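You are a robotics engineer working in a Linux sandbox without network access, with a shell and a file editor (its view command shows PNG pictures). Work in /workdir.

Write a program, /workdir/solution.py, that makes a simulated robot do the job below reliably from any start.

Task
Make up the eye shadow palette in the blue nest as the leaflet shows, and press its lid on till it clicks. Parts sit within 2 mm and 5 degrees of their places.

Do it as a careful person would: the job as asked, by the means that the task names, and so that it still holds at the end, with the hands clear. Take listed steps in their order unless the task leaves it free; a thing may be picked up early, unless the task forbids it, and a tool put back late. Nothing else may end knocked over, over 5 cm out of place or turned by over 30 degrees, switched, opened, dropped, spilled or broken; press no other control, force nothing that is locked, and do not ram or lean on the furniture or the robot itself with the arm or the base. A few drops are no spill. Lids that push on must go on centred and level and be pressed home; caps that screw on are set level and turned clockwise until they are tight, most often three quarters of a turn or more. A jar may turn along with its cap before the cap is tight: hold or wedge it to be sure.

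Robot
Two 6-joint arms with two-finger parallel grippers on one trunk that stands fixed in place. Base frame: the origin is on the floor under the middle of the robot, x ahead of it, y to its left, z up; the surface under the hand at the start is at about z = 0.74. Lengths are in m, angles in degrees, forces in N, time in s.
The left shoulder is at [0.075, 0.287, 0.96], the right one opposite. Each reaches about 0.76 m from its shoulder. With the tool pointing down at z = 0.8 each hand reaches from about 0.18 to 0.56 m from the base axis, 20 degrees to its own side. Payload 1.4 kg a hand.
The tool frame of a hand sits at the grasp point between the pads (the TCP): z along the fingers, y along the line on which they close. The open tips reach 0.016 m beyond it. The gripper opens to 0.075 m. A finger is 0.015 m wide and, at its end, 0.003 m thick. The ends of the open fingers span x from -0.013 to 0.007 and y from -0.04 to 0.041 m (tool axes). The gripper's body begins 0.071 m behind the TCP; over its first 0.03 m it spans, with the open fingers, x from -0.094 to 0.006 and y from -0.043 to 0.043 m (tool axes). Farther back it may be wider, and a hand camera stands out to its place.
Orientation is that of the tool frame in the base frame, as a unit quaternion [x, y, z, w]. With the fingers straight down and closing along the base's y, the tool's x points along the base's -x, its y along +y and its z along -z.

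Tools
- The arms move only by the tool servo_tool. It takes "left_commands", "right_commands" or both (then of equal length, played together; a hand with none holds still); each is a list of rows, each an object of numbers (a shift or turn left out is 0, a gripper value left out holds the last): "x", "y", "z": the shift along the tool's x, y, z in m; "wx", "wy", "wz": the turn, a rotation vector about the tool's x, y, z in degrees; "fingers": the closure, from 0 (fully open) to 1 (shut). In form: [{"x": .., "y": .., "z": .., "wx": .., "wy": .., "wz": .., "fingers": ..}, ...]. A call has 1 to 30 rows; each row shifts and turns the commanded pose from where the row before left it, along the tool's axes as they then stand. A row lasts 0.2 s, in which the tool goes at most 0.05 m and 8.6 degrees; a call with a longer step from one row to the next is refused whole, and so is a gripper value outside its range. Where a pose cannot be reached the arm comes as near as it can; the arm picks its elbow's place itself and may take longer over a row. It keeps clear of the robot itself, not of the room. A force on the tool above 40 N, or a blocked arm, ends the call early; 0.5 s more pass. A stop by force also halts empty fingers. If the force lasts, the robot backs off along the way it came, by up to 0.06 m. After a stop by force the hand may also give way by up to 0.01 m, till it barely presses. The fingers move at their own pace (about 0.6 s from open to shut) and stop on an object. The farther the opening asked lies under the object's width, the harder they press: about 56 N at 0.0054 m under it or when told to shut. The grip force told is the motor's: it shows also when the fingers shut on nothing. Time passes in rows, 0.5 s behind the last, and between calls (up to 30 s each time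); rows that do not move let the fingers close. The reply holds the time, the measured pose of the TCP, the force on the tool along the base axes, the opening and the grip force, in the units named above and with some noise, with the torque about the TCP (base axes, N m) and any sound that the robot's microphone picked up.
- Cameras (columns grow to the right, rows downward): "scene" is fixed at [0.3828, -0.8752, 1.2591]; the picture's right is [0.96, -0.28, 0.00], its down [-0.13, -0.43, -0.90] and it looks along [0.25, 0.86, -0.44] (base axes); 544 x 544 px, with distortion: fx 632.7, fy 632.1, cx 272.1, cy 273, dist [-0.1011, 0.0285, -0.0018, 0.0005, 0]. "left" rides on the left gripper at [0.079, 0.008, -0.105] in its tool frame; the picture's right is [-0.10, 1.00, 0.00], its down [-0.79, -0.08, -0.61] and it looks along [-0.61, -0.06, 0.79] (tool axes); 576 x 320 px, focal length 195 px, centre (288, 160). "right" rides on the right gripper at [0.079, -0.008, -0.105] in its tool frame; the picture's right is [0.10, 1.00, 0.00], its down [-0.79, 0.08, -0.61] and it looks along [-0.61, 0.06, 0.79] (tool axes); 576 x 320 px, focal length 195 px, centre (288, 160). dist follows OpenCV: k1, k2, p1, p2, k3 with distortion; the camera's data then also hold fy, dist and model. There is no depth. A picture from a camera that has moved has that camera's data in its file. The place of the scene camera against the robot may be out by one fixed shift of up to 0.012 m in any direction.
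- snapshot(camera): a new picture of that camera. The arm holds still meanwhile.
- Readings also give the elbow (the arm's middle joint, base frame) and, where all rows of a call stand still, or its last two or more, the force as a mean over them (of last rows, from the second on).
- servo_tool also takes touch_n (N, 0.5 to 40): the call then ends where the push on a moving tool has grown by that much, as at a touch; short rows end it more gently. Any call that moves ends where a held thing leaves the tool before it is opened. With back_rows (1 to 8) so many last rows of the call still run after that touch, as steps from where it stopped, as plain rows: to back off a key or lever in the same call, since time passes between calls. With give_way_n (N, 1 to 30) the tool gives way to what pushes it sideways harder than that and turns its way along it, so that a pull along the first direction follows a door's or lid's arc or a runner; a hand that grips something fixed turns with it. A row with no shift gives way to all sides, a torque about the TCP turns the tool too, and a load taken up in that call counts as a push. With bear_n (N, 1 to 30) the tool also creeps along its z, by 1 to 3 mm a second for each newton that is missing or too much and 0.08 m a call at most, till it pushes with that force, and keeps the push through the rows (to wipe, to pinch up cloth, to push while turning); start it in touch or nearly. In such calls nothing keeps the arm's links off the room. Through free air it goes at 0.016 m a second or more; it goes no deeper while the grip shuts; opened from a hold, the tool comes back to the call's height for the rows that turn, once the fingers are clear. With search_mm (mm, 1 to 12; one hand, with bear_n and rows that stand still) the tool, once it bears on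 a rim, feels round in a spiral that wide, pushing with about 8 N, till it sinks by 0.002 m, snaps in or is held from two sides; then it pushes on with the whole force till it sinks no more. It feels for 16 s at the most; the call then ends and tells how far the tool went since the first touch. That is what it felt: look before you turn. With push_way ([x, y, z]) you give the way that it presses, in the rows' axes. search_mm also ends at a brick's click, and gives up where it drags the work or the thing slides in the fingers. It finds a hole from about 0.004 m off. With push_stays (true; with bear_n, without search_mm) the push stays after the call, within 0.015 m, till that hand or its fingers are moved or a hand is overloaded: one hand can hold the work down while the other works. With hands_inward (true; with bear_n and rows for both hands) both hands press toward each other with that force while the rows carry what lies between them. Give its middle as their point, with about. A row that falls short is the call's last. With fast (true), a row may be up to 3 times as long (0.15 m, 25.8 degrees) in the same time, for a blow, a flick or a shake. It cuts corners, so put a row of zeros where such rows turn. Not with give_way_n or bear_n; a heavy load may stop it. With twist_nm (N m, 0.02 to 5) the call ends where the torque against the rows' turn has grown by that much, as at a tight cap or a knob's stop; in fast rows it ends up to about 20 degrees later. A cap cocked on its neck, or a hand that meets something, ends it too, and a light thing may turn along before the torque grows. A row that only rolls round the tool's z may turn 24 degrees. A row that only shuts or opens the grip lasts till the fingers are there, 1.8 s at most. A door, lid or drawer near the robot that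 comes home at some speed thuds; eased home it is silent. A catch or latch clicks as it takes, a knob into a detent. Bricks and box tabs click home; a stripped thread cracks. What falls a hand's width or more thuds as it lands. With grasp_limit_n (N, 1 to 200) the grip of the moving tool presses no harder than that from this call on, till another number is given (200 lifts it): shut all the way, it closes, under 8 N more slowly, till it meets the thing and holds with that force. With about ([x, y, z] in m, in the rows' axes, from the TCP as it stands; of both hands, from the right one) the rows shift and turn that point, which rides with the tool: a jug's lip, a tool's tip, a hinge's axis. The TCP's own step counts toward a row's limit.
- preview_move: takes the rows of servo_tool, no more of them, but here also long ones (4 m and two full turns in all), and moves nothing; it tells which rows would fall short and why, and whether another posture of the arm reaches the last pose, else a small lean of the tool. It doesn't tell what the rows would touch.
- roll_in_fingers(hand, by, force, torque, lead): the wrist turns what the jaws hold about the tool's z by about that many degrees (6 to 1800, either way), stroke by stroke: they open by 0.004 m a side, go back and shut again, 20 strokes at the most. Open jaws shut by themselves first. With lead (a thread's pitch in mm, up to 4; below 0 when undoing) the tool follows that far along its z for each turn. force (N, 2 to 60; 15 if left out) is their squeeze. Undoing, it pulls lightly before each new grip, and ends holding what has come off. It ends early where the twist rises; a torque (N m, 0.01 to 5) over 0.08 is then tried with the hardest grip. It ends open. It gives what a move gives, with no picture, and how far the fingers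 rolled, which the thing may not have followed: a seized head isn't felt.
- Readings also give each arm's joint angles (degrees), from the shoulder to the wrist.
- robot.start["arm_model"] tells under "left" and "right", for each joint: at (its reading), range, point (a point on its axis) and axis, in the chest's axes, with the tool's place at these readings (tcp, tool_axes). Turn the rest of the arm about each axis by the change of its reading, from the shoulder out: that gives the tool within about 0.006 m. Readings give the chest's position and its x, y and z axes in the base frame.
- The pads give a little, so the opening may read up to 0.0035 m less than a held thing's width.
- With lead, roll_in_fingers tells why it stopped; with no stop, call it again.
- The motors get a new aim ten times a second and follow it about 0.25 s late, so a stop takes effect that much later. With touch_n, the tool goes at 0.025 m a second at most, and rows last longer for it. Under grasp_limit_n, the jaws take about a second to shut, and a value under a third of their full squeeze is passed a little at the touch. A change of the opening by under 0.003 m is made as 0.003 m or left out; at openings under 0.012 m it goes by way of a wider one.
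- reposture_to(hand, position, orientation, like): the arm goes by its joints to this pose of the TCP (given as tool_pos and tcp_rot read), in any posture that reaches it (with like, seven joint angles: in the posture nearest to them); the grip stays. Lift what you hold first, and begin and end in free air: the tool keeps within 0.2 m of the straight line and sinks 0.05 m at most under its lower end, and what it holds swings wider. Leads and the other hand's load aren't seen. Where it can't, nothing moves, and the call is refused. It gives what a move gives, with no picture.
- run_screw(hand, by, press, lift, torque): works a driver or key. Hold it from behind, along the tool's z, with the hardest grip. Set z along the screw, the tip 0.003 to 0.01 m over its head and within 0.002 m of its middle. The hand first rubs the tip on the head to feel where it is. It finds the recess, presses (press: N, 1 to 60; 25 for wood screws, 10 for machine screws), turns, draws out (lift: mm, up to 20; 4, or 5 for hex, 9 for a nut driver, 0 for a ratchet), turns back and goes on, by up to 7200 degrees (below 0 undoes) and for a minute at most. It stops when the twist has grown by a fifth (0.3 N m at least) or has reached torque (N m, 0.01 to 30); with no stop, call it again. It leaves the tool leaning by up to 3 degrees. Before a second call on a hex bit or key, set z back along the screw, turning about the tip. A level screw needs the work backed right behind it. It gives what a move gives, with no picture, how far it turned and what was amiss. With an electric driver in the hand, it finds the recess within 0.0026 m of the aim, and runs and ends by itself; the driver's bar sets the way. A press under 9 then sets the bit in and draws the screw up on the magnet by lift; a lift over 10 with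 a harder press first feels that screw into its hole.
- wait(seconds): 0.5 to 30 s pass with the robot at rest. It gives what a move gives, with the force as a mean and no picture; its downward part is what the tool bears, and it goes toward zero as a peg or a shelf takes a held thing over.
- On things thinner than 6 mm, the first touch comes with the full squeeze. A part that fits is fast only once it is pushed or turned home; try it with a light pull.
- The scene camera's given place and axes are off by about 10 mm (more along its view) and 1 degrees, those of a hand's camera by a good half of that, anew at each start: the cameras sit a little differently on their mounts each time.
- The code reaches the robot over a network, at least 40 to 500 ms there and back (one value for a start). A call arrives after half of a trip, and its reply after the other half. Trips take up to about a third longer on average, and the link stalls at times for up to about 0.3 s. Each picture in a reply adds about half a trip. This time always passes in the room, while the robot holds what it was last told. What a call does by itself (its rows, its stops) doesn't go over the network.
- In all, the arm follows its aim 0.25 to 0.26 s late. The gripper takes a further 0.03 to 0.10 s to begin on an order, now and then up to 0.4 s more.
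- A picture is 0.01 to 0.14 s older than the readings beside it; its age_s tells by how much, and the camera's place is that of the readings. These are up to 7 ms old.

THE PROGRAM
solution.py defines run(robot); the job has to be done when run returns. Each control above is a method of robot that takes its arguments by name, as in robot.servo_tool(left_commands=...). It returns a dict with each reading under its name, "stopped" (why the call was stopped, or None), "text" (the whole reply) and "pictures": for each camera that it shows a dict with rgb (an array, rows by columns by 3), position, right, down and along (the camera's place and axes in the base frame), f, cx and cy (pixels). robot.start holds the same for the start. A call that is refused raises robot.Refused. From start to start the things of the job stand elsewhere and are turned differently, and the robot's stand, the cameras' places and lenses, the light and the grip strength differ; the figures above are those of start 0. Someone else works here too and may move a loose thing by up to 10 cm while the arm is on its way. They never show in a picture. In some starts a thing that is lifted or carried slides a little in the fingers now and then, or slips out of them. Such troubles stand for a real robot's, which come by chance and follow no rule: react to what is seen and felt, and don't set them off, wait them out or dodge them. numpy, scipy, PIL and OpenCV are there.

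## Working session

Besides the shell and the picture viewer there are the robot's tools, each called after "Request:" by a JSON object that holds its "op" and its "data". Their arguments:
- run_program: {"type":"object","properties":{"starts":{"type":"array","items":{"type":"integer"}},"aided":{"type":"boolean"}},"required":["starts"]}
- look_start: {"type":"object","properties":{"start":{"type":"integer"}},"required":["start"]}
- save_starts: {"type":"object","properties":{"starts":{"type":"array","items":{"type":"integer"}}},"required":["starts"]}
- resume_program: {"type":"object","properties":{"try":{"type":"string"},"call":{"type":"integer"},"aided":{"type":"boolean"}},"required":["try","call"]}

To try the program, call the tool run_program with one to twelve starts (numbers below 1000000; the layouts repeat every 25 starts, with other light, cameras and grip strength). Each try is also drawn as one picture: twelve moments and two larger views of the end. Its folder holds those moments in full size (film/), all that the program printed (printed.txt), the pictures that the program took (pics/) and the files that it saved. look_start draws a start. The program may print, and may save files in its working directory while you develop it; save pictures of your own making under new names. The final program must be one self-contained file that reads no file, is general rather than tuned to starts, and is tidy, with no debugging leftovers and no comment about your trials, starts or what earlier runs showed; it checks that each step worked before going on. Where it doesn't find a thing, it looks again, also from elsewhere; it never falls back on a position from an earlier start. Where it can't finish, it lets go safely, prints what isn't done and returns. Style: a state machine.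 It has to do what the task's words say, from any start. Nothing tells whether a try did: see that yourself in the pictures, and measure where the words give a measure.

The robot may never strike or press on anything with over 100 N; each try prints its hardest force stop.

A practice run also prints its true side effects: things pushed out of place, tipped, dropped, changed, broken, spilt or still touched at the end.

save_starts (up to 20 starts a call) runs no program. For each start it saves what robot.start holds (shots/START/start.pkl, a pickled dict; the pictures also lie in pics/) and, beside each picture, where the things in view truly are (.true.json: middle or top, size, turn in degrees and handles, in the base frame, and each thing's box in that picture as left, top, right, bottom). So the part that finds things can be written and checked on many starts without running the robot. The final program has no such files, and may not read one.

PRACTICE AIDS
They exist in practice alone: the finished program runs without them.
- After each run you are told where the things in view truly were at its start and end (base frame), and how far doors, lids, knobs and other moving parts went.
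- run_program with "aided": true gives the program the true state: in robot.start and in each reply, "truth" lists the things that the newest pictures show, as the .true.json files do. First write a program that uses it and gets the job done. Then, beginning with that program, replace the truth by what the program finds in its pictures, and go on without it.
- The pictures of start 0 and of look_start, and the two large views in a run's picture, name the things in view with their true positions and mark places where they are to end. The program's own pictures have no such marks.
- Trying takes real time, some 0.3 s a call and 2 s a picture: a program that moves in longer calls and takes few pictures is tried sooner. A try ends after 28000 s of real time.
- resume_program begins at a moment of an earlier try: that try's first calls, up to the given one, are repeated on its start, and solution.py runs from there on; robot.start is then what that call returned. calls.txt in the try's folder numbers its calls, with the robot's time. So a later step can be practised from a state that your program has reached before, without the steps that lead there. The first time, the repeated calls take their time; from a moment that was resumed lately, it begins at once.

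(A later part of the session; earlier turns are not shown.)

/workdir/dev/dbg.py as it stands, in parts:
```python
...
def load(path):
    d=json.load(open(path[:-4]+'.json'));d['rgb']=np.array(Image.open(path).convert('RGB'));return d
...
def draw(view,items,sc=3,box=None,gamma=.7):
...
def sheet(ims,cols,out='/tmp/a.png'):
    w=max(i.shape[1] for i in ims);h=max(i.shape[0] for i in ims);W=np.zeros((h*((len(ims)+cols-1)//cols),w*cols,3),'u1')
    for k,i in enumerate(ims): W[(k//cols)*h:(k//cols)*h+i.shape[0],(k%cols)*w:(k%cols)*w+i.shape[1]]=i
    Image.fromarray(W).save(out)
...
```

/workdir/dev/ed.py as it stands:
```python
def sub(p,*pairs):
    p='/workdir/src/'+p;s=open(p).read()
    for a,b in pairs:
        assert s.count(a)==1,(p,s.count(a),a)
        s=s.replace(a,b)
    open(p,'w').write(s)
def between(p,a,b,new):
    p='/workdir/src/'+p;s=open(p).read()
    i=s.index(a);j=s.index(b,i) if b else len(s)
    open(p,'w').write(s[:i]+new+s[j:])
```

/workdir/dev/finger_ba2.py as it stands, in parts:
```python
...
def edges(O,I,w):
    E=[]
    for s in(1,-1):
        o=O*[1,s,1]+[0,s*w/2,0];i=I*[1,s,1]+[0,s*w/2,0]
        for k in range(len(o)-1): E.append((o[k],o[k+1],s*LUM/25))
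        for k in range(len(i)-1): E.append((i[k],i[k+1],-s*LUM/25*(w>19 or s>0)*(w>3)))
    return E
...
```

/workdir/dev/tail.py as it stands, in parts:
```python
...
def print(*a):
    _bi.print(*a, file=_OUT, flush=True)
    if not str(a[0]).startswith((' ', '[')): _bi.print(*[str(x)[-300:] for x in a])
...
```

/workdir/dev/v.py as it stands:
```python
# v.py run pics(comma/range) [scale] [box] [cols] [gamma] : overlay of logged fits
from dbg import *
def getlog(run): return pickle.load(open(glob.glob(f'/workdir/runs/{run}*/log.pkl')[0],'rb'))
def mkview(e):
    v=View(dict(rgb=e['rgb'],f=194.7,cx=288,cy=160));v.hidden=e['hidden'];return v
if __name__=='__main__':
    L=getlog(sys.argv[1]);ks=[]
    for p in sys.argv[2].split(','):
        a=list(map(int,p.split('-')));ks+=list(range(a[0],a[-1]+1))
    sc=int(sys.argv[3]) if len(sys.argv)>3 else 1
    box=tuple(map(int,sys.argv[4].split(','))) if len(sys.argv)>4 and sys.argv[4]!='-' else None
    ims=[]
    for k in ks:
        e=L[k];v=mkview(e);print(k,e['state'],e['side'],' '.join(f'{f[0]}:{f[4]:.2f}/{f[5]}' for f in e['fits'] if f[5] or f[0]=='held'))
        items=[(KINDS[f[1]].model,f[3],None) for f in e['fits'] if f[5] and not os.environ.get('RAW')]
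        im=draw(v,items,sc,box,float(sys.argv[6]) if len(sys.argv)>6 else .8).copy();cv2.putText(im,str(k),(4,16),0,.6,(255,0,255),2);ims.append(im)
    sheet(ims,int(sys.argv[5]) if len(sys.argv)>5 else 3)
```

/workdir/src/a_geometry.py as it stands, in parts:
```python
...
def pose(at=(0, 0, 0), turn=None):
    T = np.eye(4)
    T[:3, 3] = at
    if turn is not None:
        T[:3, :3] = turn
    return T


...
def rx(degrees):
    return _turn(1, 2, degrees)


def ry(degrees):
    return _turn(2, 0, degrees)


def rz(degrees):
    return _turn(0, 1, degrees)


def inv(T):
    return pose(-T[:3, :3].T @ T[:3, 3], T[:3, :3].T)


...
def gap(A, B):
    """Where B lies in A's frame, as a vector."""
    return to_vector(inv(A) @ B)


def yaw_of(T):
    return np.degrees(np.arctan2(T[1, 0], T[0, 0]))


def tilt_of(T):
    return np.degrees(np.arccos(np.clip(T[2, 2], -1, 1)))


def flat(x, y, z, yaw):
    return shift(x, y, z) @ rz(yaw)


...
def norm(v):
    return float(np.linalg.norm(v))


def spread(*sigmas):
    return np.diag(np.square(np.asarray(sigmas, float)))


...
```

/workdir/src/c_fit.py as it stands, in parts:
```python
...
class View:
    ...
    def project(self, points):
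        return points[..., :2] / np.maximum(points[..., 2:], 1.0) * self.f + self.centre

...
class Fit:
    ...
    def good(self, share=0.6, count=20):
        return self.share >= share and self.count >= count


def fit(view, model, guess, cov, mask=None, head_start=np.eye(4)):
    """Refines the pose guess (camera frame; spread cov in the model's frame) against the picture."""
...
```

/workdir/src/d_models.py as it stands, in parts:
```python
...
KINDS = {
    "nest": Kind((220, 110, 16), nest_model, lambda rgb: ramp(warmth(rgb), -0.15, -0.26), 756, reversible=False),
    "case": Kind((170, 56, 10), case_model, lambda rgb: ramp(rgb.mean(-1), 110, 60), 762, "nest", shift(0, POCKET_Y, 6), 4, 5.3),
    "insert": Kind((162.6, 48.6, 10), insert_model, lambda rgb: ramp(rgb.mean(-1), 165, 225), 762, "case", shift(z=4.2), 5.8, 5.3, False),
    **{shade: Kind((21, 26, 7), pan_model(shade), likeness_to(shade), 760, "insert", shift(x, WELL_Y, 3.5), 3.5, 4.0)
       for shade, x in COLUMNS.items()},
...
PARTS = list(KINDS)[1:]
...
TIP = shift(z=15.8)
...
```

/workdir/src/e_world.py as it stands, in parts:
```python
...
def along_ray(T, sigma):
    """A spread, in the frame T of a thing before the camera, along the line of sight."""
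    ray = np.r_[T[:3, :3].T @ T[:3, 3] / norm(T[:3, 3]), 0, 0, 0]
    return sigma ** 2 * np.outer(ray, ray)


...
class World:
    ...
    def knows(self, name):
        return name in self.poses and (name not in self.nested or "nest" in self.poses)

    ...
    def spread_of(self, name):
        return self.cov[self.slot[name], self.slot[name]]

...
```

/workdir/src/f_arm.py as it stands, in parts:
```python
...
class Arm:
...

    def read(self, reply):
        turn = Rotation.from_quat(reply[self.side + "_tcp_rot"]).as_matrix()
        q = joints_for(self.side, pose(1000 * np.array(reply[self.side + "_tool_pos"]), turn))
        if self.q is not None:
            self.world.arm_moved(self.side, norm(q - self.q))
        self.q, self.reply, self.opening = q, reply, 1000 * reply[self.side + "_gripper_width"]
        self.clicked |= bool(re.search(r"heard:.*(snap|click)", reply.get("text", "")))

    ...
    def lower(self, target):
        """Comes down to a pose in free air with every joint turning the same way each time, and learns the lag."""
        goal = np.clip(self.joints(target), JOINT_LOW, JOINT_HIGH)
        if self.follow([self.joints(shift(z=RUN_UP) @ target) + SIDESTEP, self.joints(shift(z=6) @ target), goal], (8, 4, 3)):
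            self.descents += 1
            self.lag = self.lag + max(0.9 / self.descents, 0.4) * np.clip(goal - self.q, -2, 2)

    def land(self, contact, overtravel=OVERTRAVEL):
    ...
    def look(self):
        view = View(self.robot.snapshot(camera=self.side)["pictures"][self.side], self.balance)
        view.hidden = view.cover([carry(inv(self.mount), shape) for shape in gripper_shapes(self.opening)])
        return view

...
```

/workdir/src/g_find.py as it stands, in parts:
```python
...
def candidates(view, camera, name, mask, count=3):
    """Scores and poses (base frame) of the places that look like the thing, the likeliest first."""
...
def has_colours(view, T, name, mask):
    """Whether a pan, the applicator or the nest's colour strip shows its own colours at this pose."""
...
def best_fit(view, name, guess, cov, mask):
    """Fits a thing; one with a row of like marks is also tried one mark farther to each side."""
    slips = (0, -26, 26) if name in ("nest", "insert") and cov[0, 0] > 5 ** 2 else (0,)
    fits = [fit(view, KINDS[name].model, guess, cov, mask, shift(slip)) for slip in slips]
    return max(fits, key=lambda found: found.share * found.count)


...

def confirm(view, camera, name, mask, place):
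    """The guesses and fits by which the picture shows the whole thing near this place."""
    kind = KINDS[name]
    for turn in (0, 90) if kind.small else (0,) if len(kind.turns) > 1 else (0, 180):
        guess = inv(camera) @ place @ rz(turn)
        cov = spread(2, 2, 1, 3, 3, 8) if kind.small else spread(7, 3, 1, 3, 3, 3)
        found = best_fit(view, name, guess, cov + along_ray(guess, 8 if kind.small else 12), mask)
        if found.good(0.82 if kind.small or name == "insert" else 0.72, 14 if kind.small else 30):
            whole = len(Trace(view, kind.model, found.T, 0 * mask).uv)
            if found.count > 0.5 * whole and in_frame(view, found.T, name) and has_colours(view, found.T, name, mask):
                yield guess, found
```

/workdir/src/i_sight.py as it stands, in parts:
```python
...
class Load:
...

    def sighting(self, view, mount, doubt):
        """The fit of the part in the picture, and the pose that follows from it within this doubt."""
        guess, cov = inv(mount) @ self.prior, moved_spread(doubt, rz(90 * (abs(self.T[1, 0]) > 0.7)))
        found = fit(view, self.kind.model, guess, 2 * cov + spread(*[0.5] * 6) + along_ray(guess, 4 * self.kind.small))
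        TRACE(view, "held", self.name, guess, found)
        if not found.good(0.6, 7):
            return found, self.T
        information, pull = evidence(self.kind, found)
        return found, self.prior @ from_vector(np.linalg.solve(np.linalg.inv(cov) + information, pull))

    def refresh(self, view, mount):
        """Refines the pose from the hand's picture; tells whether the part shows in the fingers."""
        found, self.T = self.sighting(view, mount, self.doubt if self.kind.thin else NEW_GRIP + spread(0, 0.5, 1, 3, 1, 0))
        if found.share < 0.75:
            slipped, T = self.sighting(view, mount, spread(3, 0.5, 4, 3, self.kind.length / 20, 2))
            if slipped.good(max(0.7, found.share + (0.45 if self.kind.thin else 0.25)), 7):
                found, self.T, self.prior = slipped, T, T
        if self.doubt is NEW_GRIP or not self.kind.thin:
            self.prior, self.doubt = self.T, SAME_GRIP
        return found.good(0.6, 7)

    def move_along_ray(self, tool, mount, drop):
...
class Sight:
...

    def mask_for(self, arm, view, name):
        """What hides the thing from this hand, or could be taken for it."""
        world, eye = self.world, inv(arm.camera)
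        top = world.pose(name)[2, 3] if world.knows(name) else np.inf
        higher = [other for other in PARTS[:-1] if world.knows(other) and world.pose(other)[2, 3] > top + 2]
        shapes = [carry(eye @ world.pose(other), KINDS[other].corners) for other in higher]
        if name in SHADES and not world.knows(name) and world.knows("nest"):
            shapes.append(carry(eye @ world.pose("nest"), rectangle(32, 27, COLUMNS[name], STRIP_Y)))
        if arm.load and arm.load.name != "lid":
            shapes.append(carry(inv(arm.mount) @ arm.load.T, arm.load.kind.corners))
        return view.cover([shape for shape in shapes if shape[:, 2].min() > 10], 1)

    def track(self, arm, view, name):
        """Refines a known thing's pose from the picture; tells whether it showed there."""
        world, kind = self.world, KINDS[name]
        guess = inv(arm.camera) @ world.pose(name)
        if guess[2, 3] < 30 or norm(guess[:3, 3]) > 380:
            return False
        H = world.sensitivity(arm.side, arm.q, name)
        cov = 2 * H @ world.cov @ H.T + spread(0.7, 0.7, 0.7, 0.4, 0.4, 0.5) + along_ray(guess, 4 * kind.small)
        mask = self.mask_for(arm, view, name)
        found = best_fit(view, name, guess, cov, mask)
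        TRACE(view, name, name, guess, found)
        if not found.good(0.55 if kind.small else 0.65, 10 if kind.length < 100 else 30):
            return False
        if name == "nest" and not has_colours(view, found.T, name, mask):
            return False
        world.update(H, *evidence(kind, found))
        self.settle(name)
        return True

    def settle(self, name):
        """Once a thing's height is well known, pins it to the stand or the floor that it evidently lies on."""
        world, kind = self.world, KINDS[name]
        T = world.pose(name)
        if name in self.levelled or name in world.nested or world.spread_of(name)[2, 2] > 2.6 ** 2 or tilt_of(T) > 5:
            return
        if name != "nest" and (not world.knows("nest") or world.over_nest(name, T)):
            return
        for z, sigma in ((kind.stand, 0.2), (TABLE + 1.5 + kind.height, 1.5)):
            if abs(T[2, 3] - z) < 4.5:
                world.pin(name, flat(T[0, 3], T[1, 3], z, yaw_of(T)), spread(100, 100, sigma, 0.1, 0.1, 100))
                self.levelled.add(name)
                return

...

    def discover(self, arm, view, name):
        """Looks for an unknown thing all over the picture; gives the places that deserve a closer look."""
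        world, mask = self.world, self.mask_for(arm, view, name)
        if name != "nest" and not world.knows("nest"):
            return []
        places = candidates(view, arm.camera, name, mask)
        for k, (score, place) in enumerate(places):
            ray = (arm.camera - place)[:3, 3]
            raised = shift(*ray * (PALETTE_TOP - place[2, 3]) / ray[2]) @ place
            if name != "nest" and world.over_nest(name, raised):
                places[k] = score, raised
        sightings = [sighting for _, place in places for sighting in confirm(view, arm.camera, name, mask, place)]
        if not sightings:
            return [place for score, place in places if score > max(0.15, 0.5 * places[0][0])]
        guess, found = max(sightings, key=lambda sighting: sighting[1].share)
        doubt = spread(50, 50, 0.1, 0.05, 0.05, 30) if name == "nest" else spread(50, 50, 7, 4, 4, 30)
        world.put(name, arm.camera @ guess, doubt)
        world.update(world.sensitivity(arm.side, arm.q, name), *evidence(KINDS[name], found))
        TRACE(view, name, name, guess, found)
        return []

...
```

View /tmp/a.png

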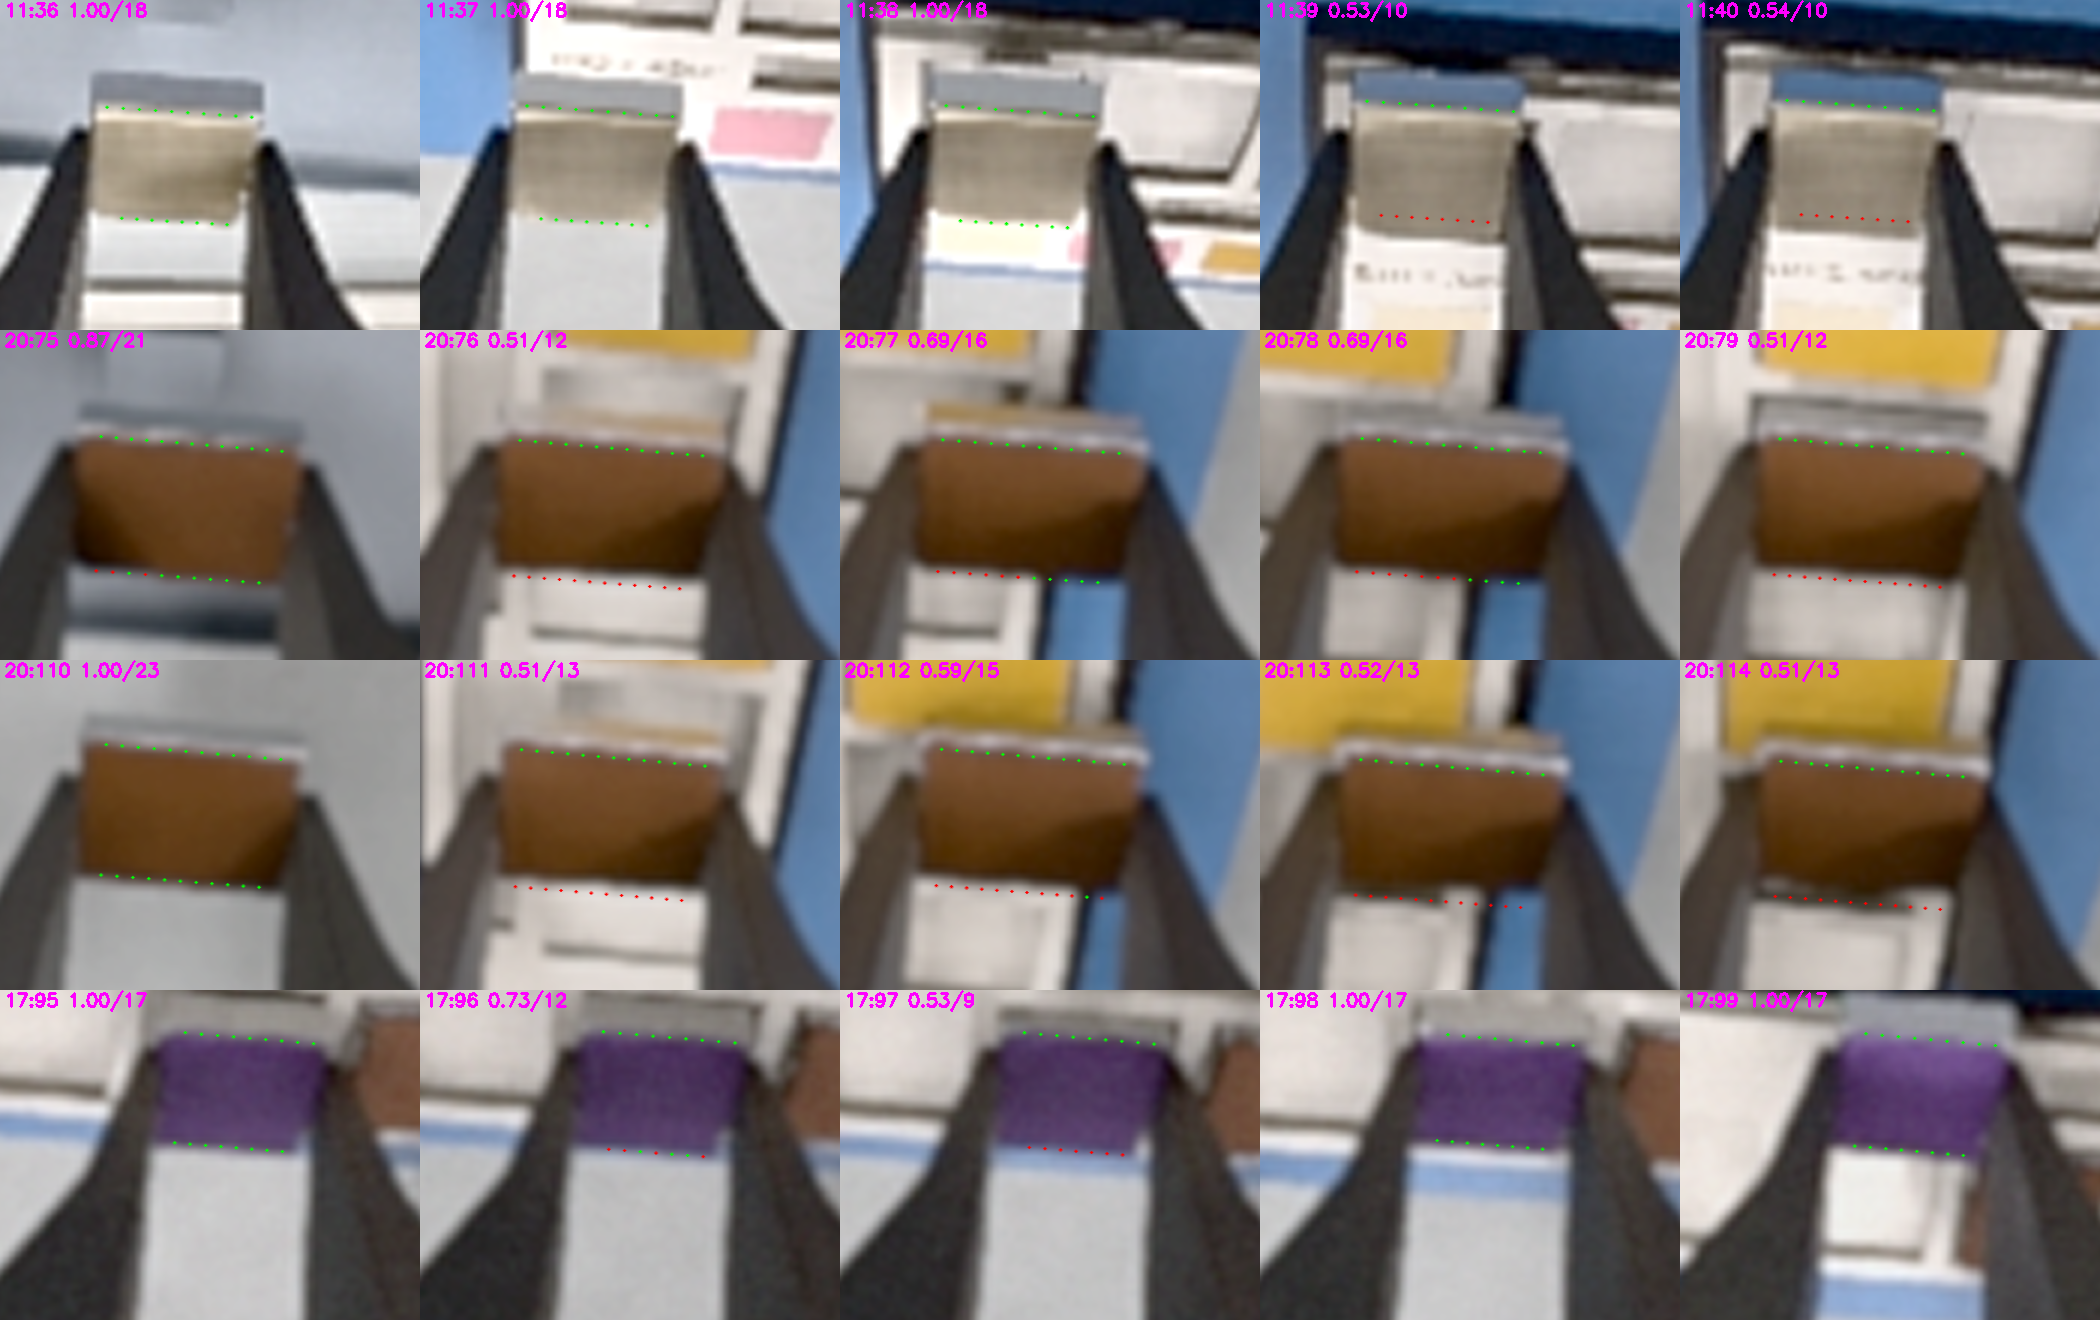

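```bash
cd /workdir; python - <<'E'
exec(open('/workdir/dev/ed.py').read())
sub('i_sight.py',("        if not found.good(0.6, 7):\n","        if not self.agrees(found):\n"),
("        return found.good(0.6, 7)\n","        return self.agrees(found)\n"),
("    def sighting(self, view, mount, doubt):",'''    def agrees(self, found):
        """A pan shows two edges between the fingers, of which one may be lost against what lies behind it."""
        return found.good(0.45 if self.kind.small else 0.6, 7)

    def sighting(self, view, mount, doubt):'''))
E
cd dev; python t27.py 035 036 | grep -v -e case -e lid -e insert
```

```text
035_start12 74 brown 7 seen 1.00 [1.08 0.   0.3  0.   0.05 0.  ]
035_start19 114 applicator 10 seen 0.70 [1.   0.03 0.02 0.   0.25 0.03]
035_start7 102 brown 6 seen 1.00 [1.17 0.   0.48 0.   0.02 0.  ]
036_start11 36 cream 17 seen 1.00 [0.99 0.   0.69 0.14 0.23 0.12]
036_start16 40 cream 9 seen 1.00 [0.9  0.   1.28 0.06 0.27 0.03]
036_start16 101 brown 7 seen 1.00 [0.91 0.   0.48 0.   0.02 0.  ]
036_start16 203 gold 7 seen 1.00 [0.92 0.   0.01 0.   0.04 0.  ]
036_start17 91 purple 18 seen 1.00 [1.33 0.   1.62 0.04 0.26 0.14]
036_start20 57 gold 6 seen 1.00 [0.62 0.01 1.8  0.1  0.2  0.3 ]
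036_start20 75 brown 18 seen 1.00 [0.98 0.   0.01 0.01 0.06 0.01]
036_start20 110 brown 18 seen 1.00 [2.68 0.01 0.   0.01 0.03 0.  ]
036_start20 137 brown 6 seen 1.00 [1.47 0.   1.33 0.19 0.24 0.13]
036_start22 35 cream 5 seen 1.00 [0.98 0.   0.27 0.   0.01 0.  ]
036_start22 85 brown 8 seen 1.00 [1.   0.   0.28 0.   0.06 0.  ]
applicator 16 0.92 [0.34 0.03 0.04 0.01 0.13 0.04]
('cream',  110 1.0 [0.51 0.   0.17 0.01 0.04 0.01]
```

```bash
cd /workdir/dev; grep "^\[" ../runs/036_start11/dev.txt | tail -32 | tr '\n' ' '; cat > t29.py <<'E'
# t29.py run name pics : tilt hypotheses
from v import *
def leanings(view, camera, name, mask, place):
    kind = KINDS[name]; steep = 35 if kind.small else 11
    for turn, a, b in itertools.product((0,45,90,135) if kind.small else kind.turns[:1], (0,-1,1),(0,-1,1)):
        guess = inv(camera) @ place @ rz(turn) @ rx(a*steep) @ ry(b*steep)
        found = fit(view, kind.model, guess, spread(2,2,1,steep/3,steep/3,12)+along_ray(guess,6), mask)
        if found.good(0.8,14): yield found
L=getlog(sys.argv[1]);name=sys.argv[2];ims=[]
for k in map(int,sys.argv[3].split(',')):
    e=L[k];v=mkview(e);cam=e['cam'];t=time.time()
    c=candidates(v,cam,name,v.hidden);print(k,e['state'],[(round(s,2),p[:2,3].round()) for s,p in c],[ (t_['name'],t_.get('middle'),t_.get('turn')) for t_ in e['truth'] if name in t_['name']])
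    fs=[]
    for s,p in c[:int(sys.argv[4]) if len(sys.argv)>4 else 1]: fs+=list(leanings(v,cam,name,v.hidden,p))
    fs.sort(key=lambda f:-(f.share-tilt_of(cam@f.T)/300))
    for f in fs[:5]:
        T=cam@f.T;print('   %.2f/%d'%(f.share,f.count),T[:3,3],'yaw %.0f'%yaw_of(T),'slopes',np.degrees(np.arcsin(T[2,:2])).round(),'dist %.0f'%norm(f.T[:3,3]))
    print('   ',len(fs),'t',round(time.time()-t,1))
    if fs:
        u=v.project(fs[0].T[:3,3]).astype(int);ims.append(draw(v,[(KINDS[name].model,fs[0].T,None)],5,(max(u[0]-40,0),max(u[1]-30,0),80,60)))
sheet(ims,4)
E
python t29.py 036_start20 purple 145,147,148,149,151,167
```

```text
[inspect insert c70 p29] [search cream c71 p30] [approach cream c76 p32] [grasp cream c85 p36] [bring cream c90 p37] [inspect cream c126 p53] [search cream c133 p57] [approach cream c138 p59] [search cream c140 p60] [approach cream c144 p62] [search cream c146 p63] [approach cream c150 p65] [grasp cream c159 p69] [search cream c163 p69] [approach cream c194 p83] [search cream c197 p84] [approach cream c214 p92] [search cream c217 p93] [approach cream c236 p102] [search cream c239 p103] [approach cream c258 p112] [search cream c261 p113] [approach cream c282 p123] [search cream c285 p124] [approach cream c306 p134] [search cream c309 p135] [approach cream c332 p146] [search cream c335 p147] [approach cream c352 p155] [search cream c355 p156] [give_up cream c355 p156] [finish cream c355 p156] 145 approach purple [(0.61, array([ 490., -424.]))] []
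   1.00/36 [ 490.52 -422.74  759.75] yaw 90 slopes [-1. -0.] dist 150
   1.00/35 [ 490.48 -422.56  759.51] yaw 91 slopes [-0.  0.] dist 150
   1.00/35 [ 490.43 -422.25  759.1 ] yaw 91 slopes [-1.  1.] dist 150
   1.00/34 [ 490.4  -422.39  759.26] yaw 90 slopes [-1. -1.] dist 150
   1.00/35 [ 490.49 -422.49  759.45] yaw 91 slopes [-1.  1.] dist 150
    8 t 0.6
147 approach purple [] []
    0 t 0.1
148 search purple [(0.56, array([ 480., -426.])), (0.13, array([ 468., -100.]))] []
   1.00/21 [ 478.01 -425.37  763.39] yaw -91 slopes [-3. -1.] dist 271
   1.00/21 [ 479.71 -425.6   759.91] yaw 88 slopes [-4. -4.] dist 275
   1.00/20 [ 480.29 -425.57  758.72] yaw -94 slopes [7. 5.] dist 277
   1.00/20 [ 479.23 -425.58  760.9 ] yaw 91 slopes [12. -3.] dist 274
   0.96/20 [ 477.74 -425.31  764.  ] yaw 90 slopes [1. 0.] dist 271
    18 t 0.5
149 approach purple [(0.35, array([ 480., -426.]))] []
   1.00/25 [ 478.77 -422.73  757.23] yaw -166 slopes [-26.  20.] dist 171
   1.00/25 [ 479.06 -424.59  761.1 ] yaw -167 slopes [-26.  21.] dist 167
   1.00/25 [ 479.02 -424.11  760.1 ] yaw -166 slopes [-26.  21.] dist 168
   1.00/27 [ 478.99 -425.65  763.01] yaw -167 slopes [-28.  21.] dist 165
   1.00/27 [ 479.16 -426.29  764.41] yaw -167 slopes [-28.  21.] dist 163
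    17 t 0.5
151 approach purple [(0.33, array([ 478., -424.]))] []
   1.00/25 [ 478.21 -423.15  758.19] yaw -168 slopes [-27.  19.] dist 173
   1.00/25 [ 478.3  -423.91  759.63] yaw -168 slopes [-28.  20.] dist 171
   1.00/25 [ 478.22 -424.06  759.87] yaw -167 slopes [-28.  20.] dist 171
   1.00/25 [ 478.36 -424.97  761.72] yaw -168 slopes [-29.  20.] dist 169
   1.00/26 [ 477.81 -421.33  753.67] yaw -89 slopes [-1. 45.] dist 177
    16 t 0.5
167 approach purple [(0.28, array([ 480., -424.]))] []
   1.00/27 [ 478.5  -421.78  763.87] yaw 168 slopes [-27. -20.] dist 169
   1.00/27 [ 478.58 -421.04  765.35] yaw 169 slopes [-27. -20.] dist 167
   1.00/27 [ 478.61 -420.55  766.26] yaw 168 slopes [-28. -20.] dist 166
   1.00/27 [ 478.47 -421.51  764.37] yaw 169 slopes [-29. -19.] dist 168
   1.00/27 [ 478.59 -420.23  766.81] yaw 168 slopes [-28. -20.] dist 165
    17 t 0.5
```

```bash
cd /workdir/dev; python - <<'E'
s=open('t29.py').read()
a=s.index('def leanings');b=s.index('L=getlog')
s=s[:a]+'''def leanings(view, camera, name, mask, place):
    kind = KINDS[name]
    for turn, tilt, angle in itertools.product((0,45,90,135), (rx,ry), (-45,-18,18,45)):
        guess = inv(camera) @ place @ rz(turn) @ tilt(angle)
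        found = fit(view, kind.model, guess, spread(2,2,1,10,10,12)+along_ray(guess,6), mask)
        if found.good(0.8,14): yield found
def slopes(T): return np.degrees(np.arcsin(T[2,:2]))
'''+s[b:]
s=s.replace("f.share-tilt_of(cam@f.T)/300","f.share-np.abs(slopes(cam@f.T)).min()/60-tilt_of(cam@f.T)/400").replace('fs[:5]','fs[:2]')
open('t29.py','w').write(s)
E
python t29.py 036_start20 purple 149,151,167,169;  python t29.py 036_start11 cream 53,54,55,58,59,62,65,66,67,83,92,102 3
```

```text
149 approach purple [(0.35, array([ 480., -426.]))] []
   1.00/27 [ 478.5  -422.51  756.12] yaw 91 slopes [ -1. -44.] dist 172
   1.00/27 [ 478.69 -423.2   757.59] yaw 91 slopes [ -1. -44.] dist 170
    14 t 0.5
151 approach purple [(0.33, array([ 478., -424.]))] []
   1.00/26 [ 478.01 -421.71  754.59] yaw 91 slopes [ -0. -44.] dist 176
   1.00/27 [ 477.92 -422.74  756.54] yaw 90 slopes [  0. -45.] dist 174
    13 t 0.5
167 approach purple [(0.28, array([ 480., -424.]))] []
   1.00/26 [ 478.27 -424.97  757.17] yaw 90 slopes [  0. -42.] dist 176
   1.00/27 [ 478.28 -423.48  760.  ] yaw 91 slopes [ -0. -44.] dist 173
    15 t 0.5
169 approach purple [(0.32, array([ 478., -424.]))] []
   1.00/26 [ 478.44 -420.61  753.29] yaw 93 slopes [  0. -43.] dist 177
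   1.00/27 [ 478.52 -419.29  750.81] yaw 94 slopes [  0. -41.] dist 180
    13 t 0.5
53 inspect cream [(0.57, array([468.,  46.])), (0.18, array([376., 148.])), (0.11, array([370., 116.]))] []
   0.97/35 [462.81  35.92 771.29] yaw 152 slopes [ -2. -25.] dist 167
   0.97/35 [462.42  34.79 772.84] yaw 156 slopes [  7. -23.] dist 165
    7 t 1.1
54 inspect cream [(0.5, array([462.,  34.])), (0.49, array([502., 104.])), (0.18, array([490.,  72.]))] []
   0.95/41 [504.58 100.38 764.21] yaw 62 slopes [-1.  0.] dist 187
   0.95/41 [504.56 100.49 763.81] yaw 61 slopes [-0. -5.] dist 188
    36 t 1.3
55 inspect cream [(0.63, array([470.,  44.])), (0.48, array([502., 106.])), (0.14, array([374., 150.]))] []
   1.00/15 [506.33 108.23 756.52] yaw 151 slopes [-1. 15.] dist 230
   1.00/15 [506.63 108.62 756.09] yaw 150 slopes [-1. 14.] dist 231
    18 t 1.3
58 search cream [(0.55, array([466.,  42.])), (0.47, array([504., 106.])), (0.13, array([434.,  84.]))] []
   1.00/42 [464.83  39.29 766.06] yaw 151 slopes [0. 1.] dist 162
   1.00/27 [504.51  99.74 764.81] yaw 62 slopes [-2.  0.] dist 196
    18 t 1.2
59 approach cream [(0.51, array([504., 102.])), (0.5, array([470.,  32.])), (0.19, array([494.,  70.]))] []
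   1.00/35 [502.2   99.77 764.04] yaw 62 slopes [-1. -0.] dist 183
   1.00/35 [503.23  99.88 762.72] yaw 62 slopes [ 0. -1.] dist 185
    22 t 1.3
62 approach cream [(0.53, array([502., 102.])), (0.53, array([468.,  30.])), (0.19, array([492.,  70.]))] []
   0.97/34 [501.55  98.56 764.38] yaw 62 slopes [-1.  0.] dist 186
   0.97/34 [502.68  98.69 762.99] yaw 62 slopes [-0. -1.] dist 188
    26 t 1.3
65 approach cream [(0.53, array([502., 102.])), (0.53, array([468.,  30.])), (0.2, array([494.,  70.]))] []
   0.97/34 [502.84  98.86 763.08] yaw 62 slopes [-1. -0.] dist 187
   0.97/34 [501.88  98.74 764.28] yaw 61 slopes [-1.  0.] dist 185
    28 t 1.4
66 approach cream [(0.51, array([500., 104.])), (0.45, array([468.,  34.])), (0.18, array([494.,  72.]))] []
   0.97/36 [502.69 100.88 759.86] yaw 62 slopes [-1.  0.] dist 175
   0.97/36 [502.5  100.86 760.05] yaw 62 slopes [-0.  0.] dist 175
    21 t 1.4
67 approach cream [(0.36, array([468.,  32.])), (0.21, array([492.,  70.])), (0.18, array([414.,  88.]))] []
   0.97/35 [462.23  35.77 766.82] yaw 151 slopes [ -1. -33.] dist 140
   0.97/34 [461.54  36.26 767.76] yaw 152 slopes [ -1. -33.] dist 139
    6 t 1.5
83 approach cream [(0.39, array([502., 102.])), (0.16, array([454.,  66.])), (0.14, array([422.,  80.]))] []
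   0.95/36 [503.5  100.42 762.22] yaw 61 slopes [-0. -0.] dist 189
   0.95/36 [504.16 100.5  761.38] yaw 62 slopes [ 0. -1.] dist 190
    15 t 1.4
92 approach cream [(0.41, array([502., 104.])), (0.17, array([454.,  66.])), (0.14, array([422.,  80.]))] []
   0.94/34 [503.  100.1 762.9] yaw 62 slopes [-1.  0.] dist 191
   0.95/35 [502.09  99.98 764.1 ] yaw 62 slopes [-2.  1.] dist 190
    16 t 1.5
102 approach cream [(0.56, array([502., 104.])), (0.15, array([490.,  72.])), (0.13, array([424.,  80.]))] []
   0.95/35 [503.04 100.52 762.81] yaw 62 slopes [-0. -0.] dist 191
   0.95/35 [502.38 100.45 763.7 ] yaw 62 slopes [-1. -0.] dist 190
    12 t 1.4
```

View /tmp/a.png

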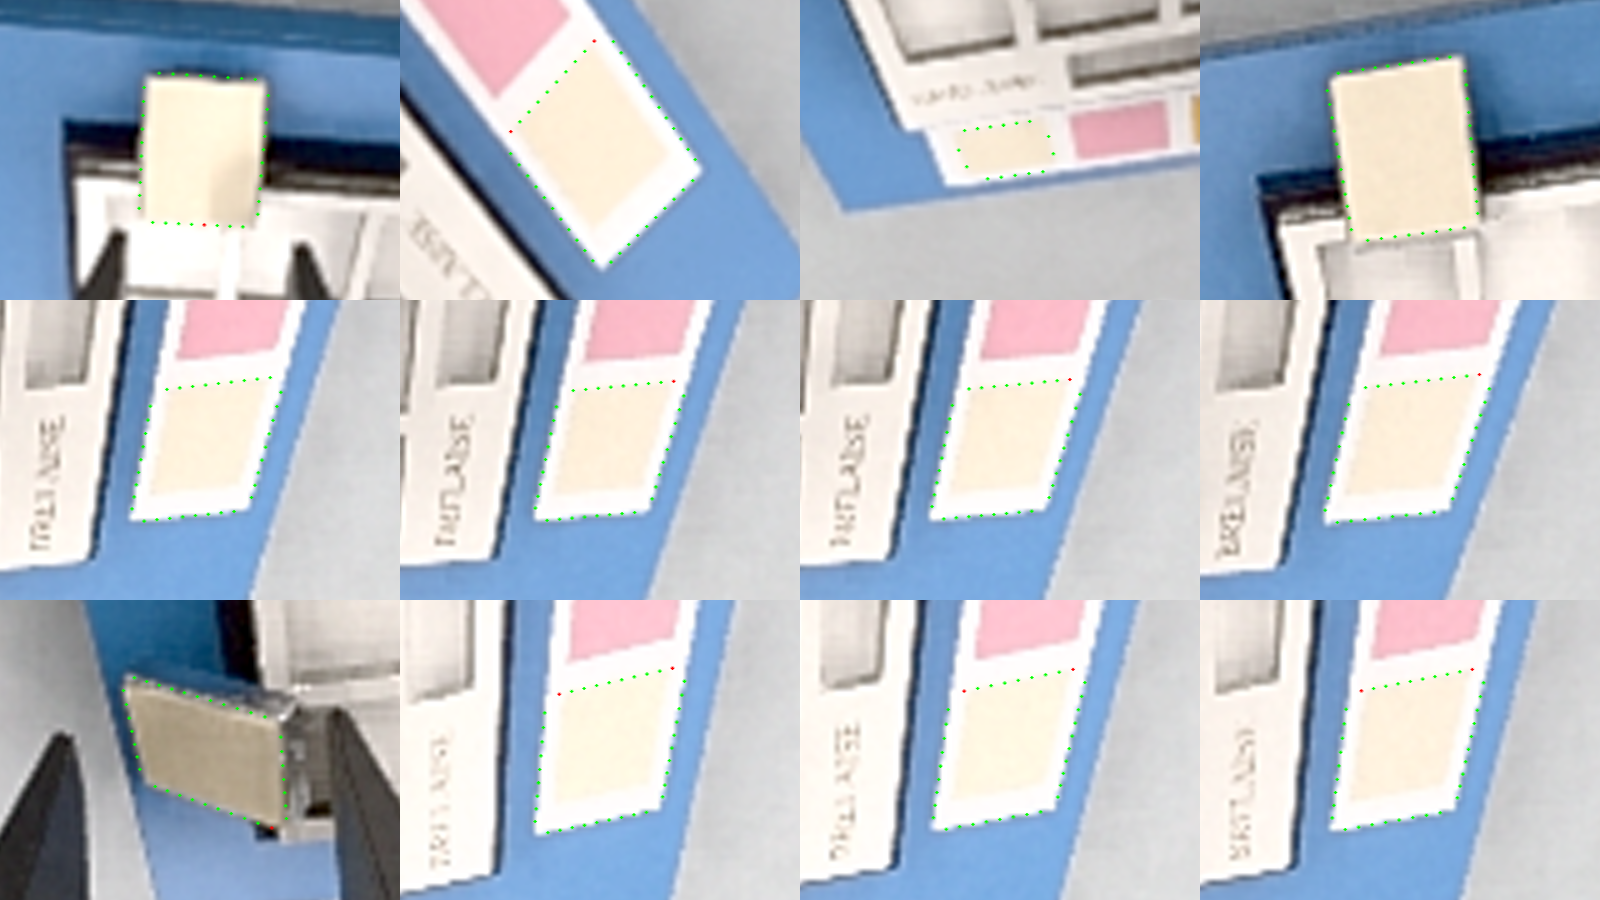

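```bash
cd /workdir; for f in runs/03[56]_*/dev.txt; do echo "$(echo $f | cut -d/ -f2) $(grep -e 'lies  lid' -e 'snap' $f | sed 's/  lies  lid//; s/   SOUND//' | cut -c1-40 | tail -3 | tr '\n' ' ')"; done; grep -c . runs/036_start10/printed.txt; grep -h "approach brown" -A22 runs/036_start22/dev.txt | head -40
```

```text
035_start12  [ 0.1 -0.2  1.2  2.3 -0.4 -0.5]  366 heard: snap  [-0.1 -0.3  1.1  2.3 -0.4 -0.4] 
035_start14  [-0.5  0.5  1.2 -0.2  0.5 -0.1]  374 heard: snap  [-0.5  0.4  1.1 -0.3  0.7 -0.1] 
035_start19  [ 0.  -0.2  1.3 -0.1 -0.1 -0.8]  359 heard: snap  [ 0.2 -0.7  1.3  0.5 -0.1 -0.8] 
035_start7  [-0.2 -0.7  1.5  1.3  0.2  0.3]  398 heard: snap  [-0.2 -0.4  1.2  0.6  0.1  0.3] 
036_start10  [ 0.1 -0.   2.   0.6 -0.   0.3]  410 heard: snap  [ 0.5 -0.5  0.6  0.9 -0.1  0. ] 
036_start11 
036_start13  [ 0.  -0.4  2.  -0.2 -0.7 -0.1]  408 heard: snap  [-0.1 -0.3  1.   0.1  0.2 -0.2] 
036_start15  [ 0.8 -0.6  2.3  0.5  0.1  0.2]  367 heard: snap  [ 1.  -0.6  1.2  0.6 -0.5  0.2] 
036_start16  [ 0.1 -0.1  0.5  1.4 -0.1 -0.5]  615 heard: snap  [-0.6  0.   0.8  1.5  0.3 -0.5] 
036_start17  [ 0.4  0.1  1.7 -0.9  0.2 -0. ]  433 heard: snap  [ 0.3  0.2  1.7 -1.   0.4 -0.2] 
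036_start18 
036_start20 
036_start21  [-0.7  0.5  1.3 -0.8  0.6 -0.2]  361 heard: snap  [-0.5 -0.1  1.1  0.1  0.4 -0.1] 
036_start22  [-0.5 -0.   1.7  0.6 -0.1  0. ]  377 heard: snap  [-0.5 -0.2  1.4  0.8  0.  -0. ] 
036_start23  [-0.1  0.4  1.6  1.   0.4  0.3]  483 heard: snap  [0.  0.4 1.3 1.  0.2 0.3] 
036_start3  [-0.3  0.1  1.1  1.1  0.1 -0.5]  424 heard: snap  [-0.2 -0.   1.1  1.1  0.2 -0.4] 
0
[approach brown c170 p65]
  felt 15.8 0.2
  off [-4.  -0.7 -3.7 -0.  -0.7  0.1] 4.7
  off [-1.  -1.  -1.4 -0.  -0.1 -0. ] 1.6
  off [ 1.8 -1.5  1.7  0.   0.1 -0.1] -2.1
  off [-2.2 -0.3 -3.6 -0.  -0.1 -0. ] 4.1
  off [-2.6 -0.4 -2.4  0.1 -0.5 -0.1] 3.0
  off [ 2.4  0.1  2.  -0.   0.1  0.3] -2.5
  off [-1.6 -0.  -2.2 -0.1 -0.2  0.1] 2.5
  off [-0.7 -0.3 -2.5 -0.1  0.   0.1] 2.6
  plan right 10 True (270, 16, 0, 0) [391.1 -21.1]
[approach brown c194 p76]
  felt 16.2 -0.2
  off [ 1.6 -0.5  1.9 -0.1  0.2 -0.1] -2.2
  off [ 1.7 -1.   2.2  0.   0.2  0.1] -2.6
  off [ 2.1 -0.9  1.8  0.1  0.3  0. ] -2.3
  off [-1.4 -0.7 -2.2 -0.  -0.2  0.2] 2.5
  off [-1.5 -0.1 -2.6 -0.3 -0.1  0.1] 2.9
  off [-0.3 -0.9 -1.  -0.1 -0.  -0. ] 1.1
[grasp brown c213 p85]
  width 19.8 32.3
  rise [ 2.  -0.6  0.6]
[bring brown c218 p86]
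  in hand [1.  0.  0.2 0.1 0.6 0. ]
  gauge [-1.9 16.4  5.3  0.  -0.3  0.1]
  down  [ 1.6 -1.5  3.  -0.2 -0.2 -0. ] 3.1 [ 1.6 -2.3 -0.1]
  down  [ 1.5 -1.3  3.  -0.2 -0.2 -0.2] 3.0 [ 0.9 -1.6 -0.1]
  down  [ 1.3 -0.9  2.8 -0.1 -0.2 -0.1] 2.9 [ 0.4 -1.2  0. ]
  down  [ 0.9 -0.1 -0.8 -0.4 -0.2 -0.1] -0.6 [-0.1 -0.9  0.1]
[inspect brown c234 p93]
  lies  brown [ 0.1 -0.4 -0.3  0.   0.4 -0.4]
  lies  brown [ 0.1 -0.4 -0.3  0.   0.4 -0.4]
  plan right 0 True (0, 0, 0, 0) [417. -21.]
[approach purple c235 p94]
```

```bash
cd /workdir; cp -r src dev/src_036; python - <<'E'
exec(open('/workdir/dev/ed.py').read())
sub('a_geometry.py',("def flat(x, y, z, yaw):",'''def slopes_of(T):
    """How steeply the frame's x and y axes rise or fall."""
    return np.abs(np.degrees(np.arcsin(np.clip(T[2, :2], -1, 1))))


def flat(x, y, z, yaw):'''))
sub('f_arm.py',
("""            self.descents += 1
            self.lag = self.lag + max(0.9 / self.descents, 0.4) * np.clip(goal - self.q, -2, 2)
""","""            self.descents = self.descents + 1 if self.is_at(target, 5) else 1
            self.lag = self.lag + max(0.9 / self.descents, 0.4) * np.clip(goal - self.q, -4, 4)
"""),
("    def read(self, reply):",'''    def is_at(self, target, slack):
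        """Whether the fingertips are within slack of their height at this pose, and not much farther off sideways."""
        wanted, reached = target @ TIP, self.tool @ TIP
        along, across = np.abs(gap(wanted, reached)[:2])
        return max(along / 2.5, across / 1.5, abs(reached[2, 3] - wanted[2, 3])) < slack

    def read(self, reply):'''))
sub('g_find.py',("def confirm(view, camera, name, mask, place):",'''def leaning(view, camera, name, mask, place):
    """The pose near this place that fits best if the thing leans on something with one of its edges."""
    kind = KINDS[name]
    tilts = [tilt(np.degrees(np.arcsin(rise / extent))) for tilt, extent in ((rx, kind.width), (ry, kind.length))
             for rise in (-16, -7, 7, 16) if extent > 20]
    turns = range(0, 180, 45) if kind.small else (0,) if len(kind.turns) > 1 else (0, 180)
    cov = spread(2, 2, 1, 10, 10, 12) if kind.small else spread(6, 3, 1, 4, 4, 3)
    guesses = (inv(camera) @ place @ rz(turn) @ tilt for turn in turns for tilt in tilts)
    fits = (fit(view, kind.model, guess, cov + along_ray(guess, 7), mask) for guess in guesses)
    return camera @ max(fits, key=lambda found: found.share - np.sort(slopes_of(camera @ found.T)) @ (1 / 60, 1 / 400)).T


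def confirm(view, camera, name, mask, place):'''))
sub('i_sight.py',
('''    def mask_for(self, arm, view, name):
        """What hides the thing from this hand, or could be taken for it."""''',
'''    def mask_for(self, arm, view, name, through_lid=True):
        """What hides the thing from this hand, or could be taken for it."""'''),
("higher = [other for other in PARTS[:-1] if world.knows(other) and world.pose(other)[2, 3] > top + 2]",
 "opaque = PARTS[:-1] if through_lid else PARTS\n        higher = [other for other in opaque if world.knows(other) and world.pose(other)[2, 3] > top + 2]"),
('if arm.load and arm.load.name != "lid":','if arm.load and arm.load.name in opaque:'),
("""        mask = self.mask_for(arm, view, name)
        found = best_fit(view, name, guess, cov, mask)
""","""        found = best_fit(view, name, guess, cov, self.mask_for(arm, view, name))
"""),
("has_colours(view, found.T, name, mask):","has_colours(view, found.T, name, self.mask_for(arm, view, name, through_lid=False)):"),
("""        T = world.pose(name)
        if name in self.levelled or name in world.nested or world.spread_of(name)[2, 2] > 2.6 ** 2 or tilt_of(T) > 5:
""","""        T, sigmas = world.pose(name), np.sqrt(np.diag(world.spread_of(name)))
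        if name in self.levelled or name in world.nested or sigmas[2] > 2.6 or tilt_of(T) > min(1 + 3 * norm(sigmas[3:5]), 5):
"""),
("""    def discover(self, arm, view, name):
        \"\"\"Looks for an unknown thing all over the picture; gives the places that deserve a closer look.\"\"\"
""","""    def discover(self, arm, view, name, close=False):
        \"\"\"Looks for an unknown thing all over the picture; gives the places that deserve a closer look.

        From close by, a part is also found where it does not lie flat.
        \"\"\"
"""),
("""        if not sightings:
            return [place""","""        if not sightings and close and name != "nest":
            poses = (leaning(view, arm.camera, name, mask, place) for _, place in places if norm((place - arm.camera)[:3, 3]) < 230)
            sightings = [sighting for place in poses for sighting in confirm(view, arm.camera, name, mask, place)]
        if not sightings:
            return [place"""))
E
grep -n "has_colours" src/*.py
```

```text
src/g_find.py:56:def has_colours(view, T, name, mask):
src/g_find.py:104:            if found.count > 0.5 * whole and in_frame(view, found.T, name) and has_colours(view, found.T, name, mask):
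src/i_sight.py:78:        if name == "nest" and not has_colours(view, found.T, name, self.mask_for(arm, view, name, through_lid=False)):
```

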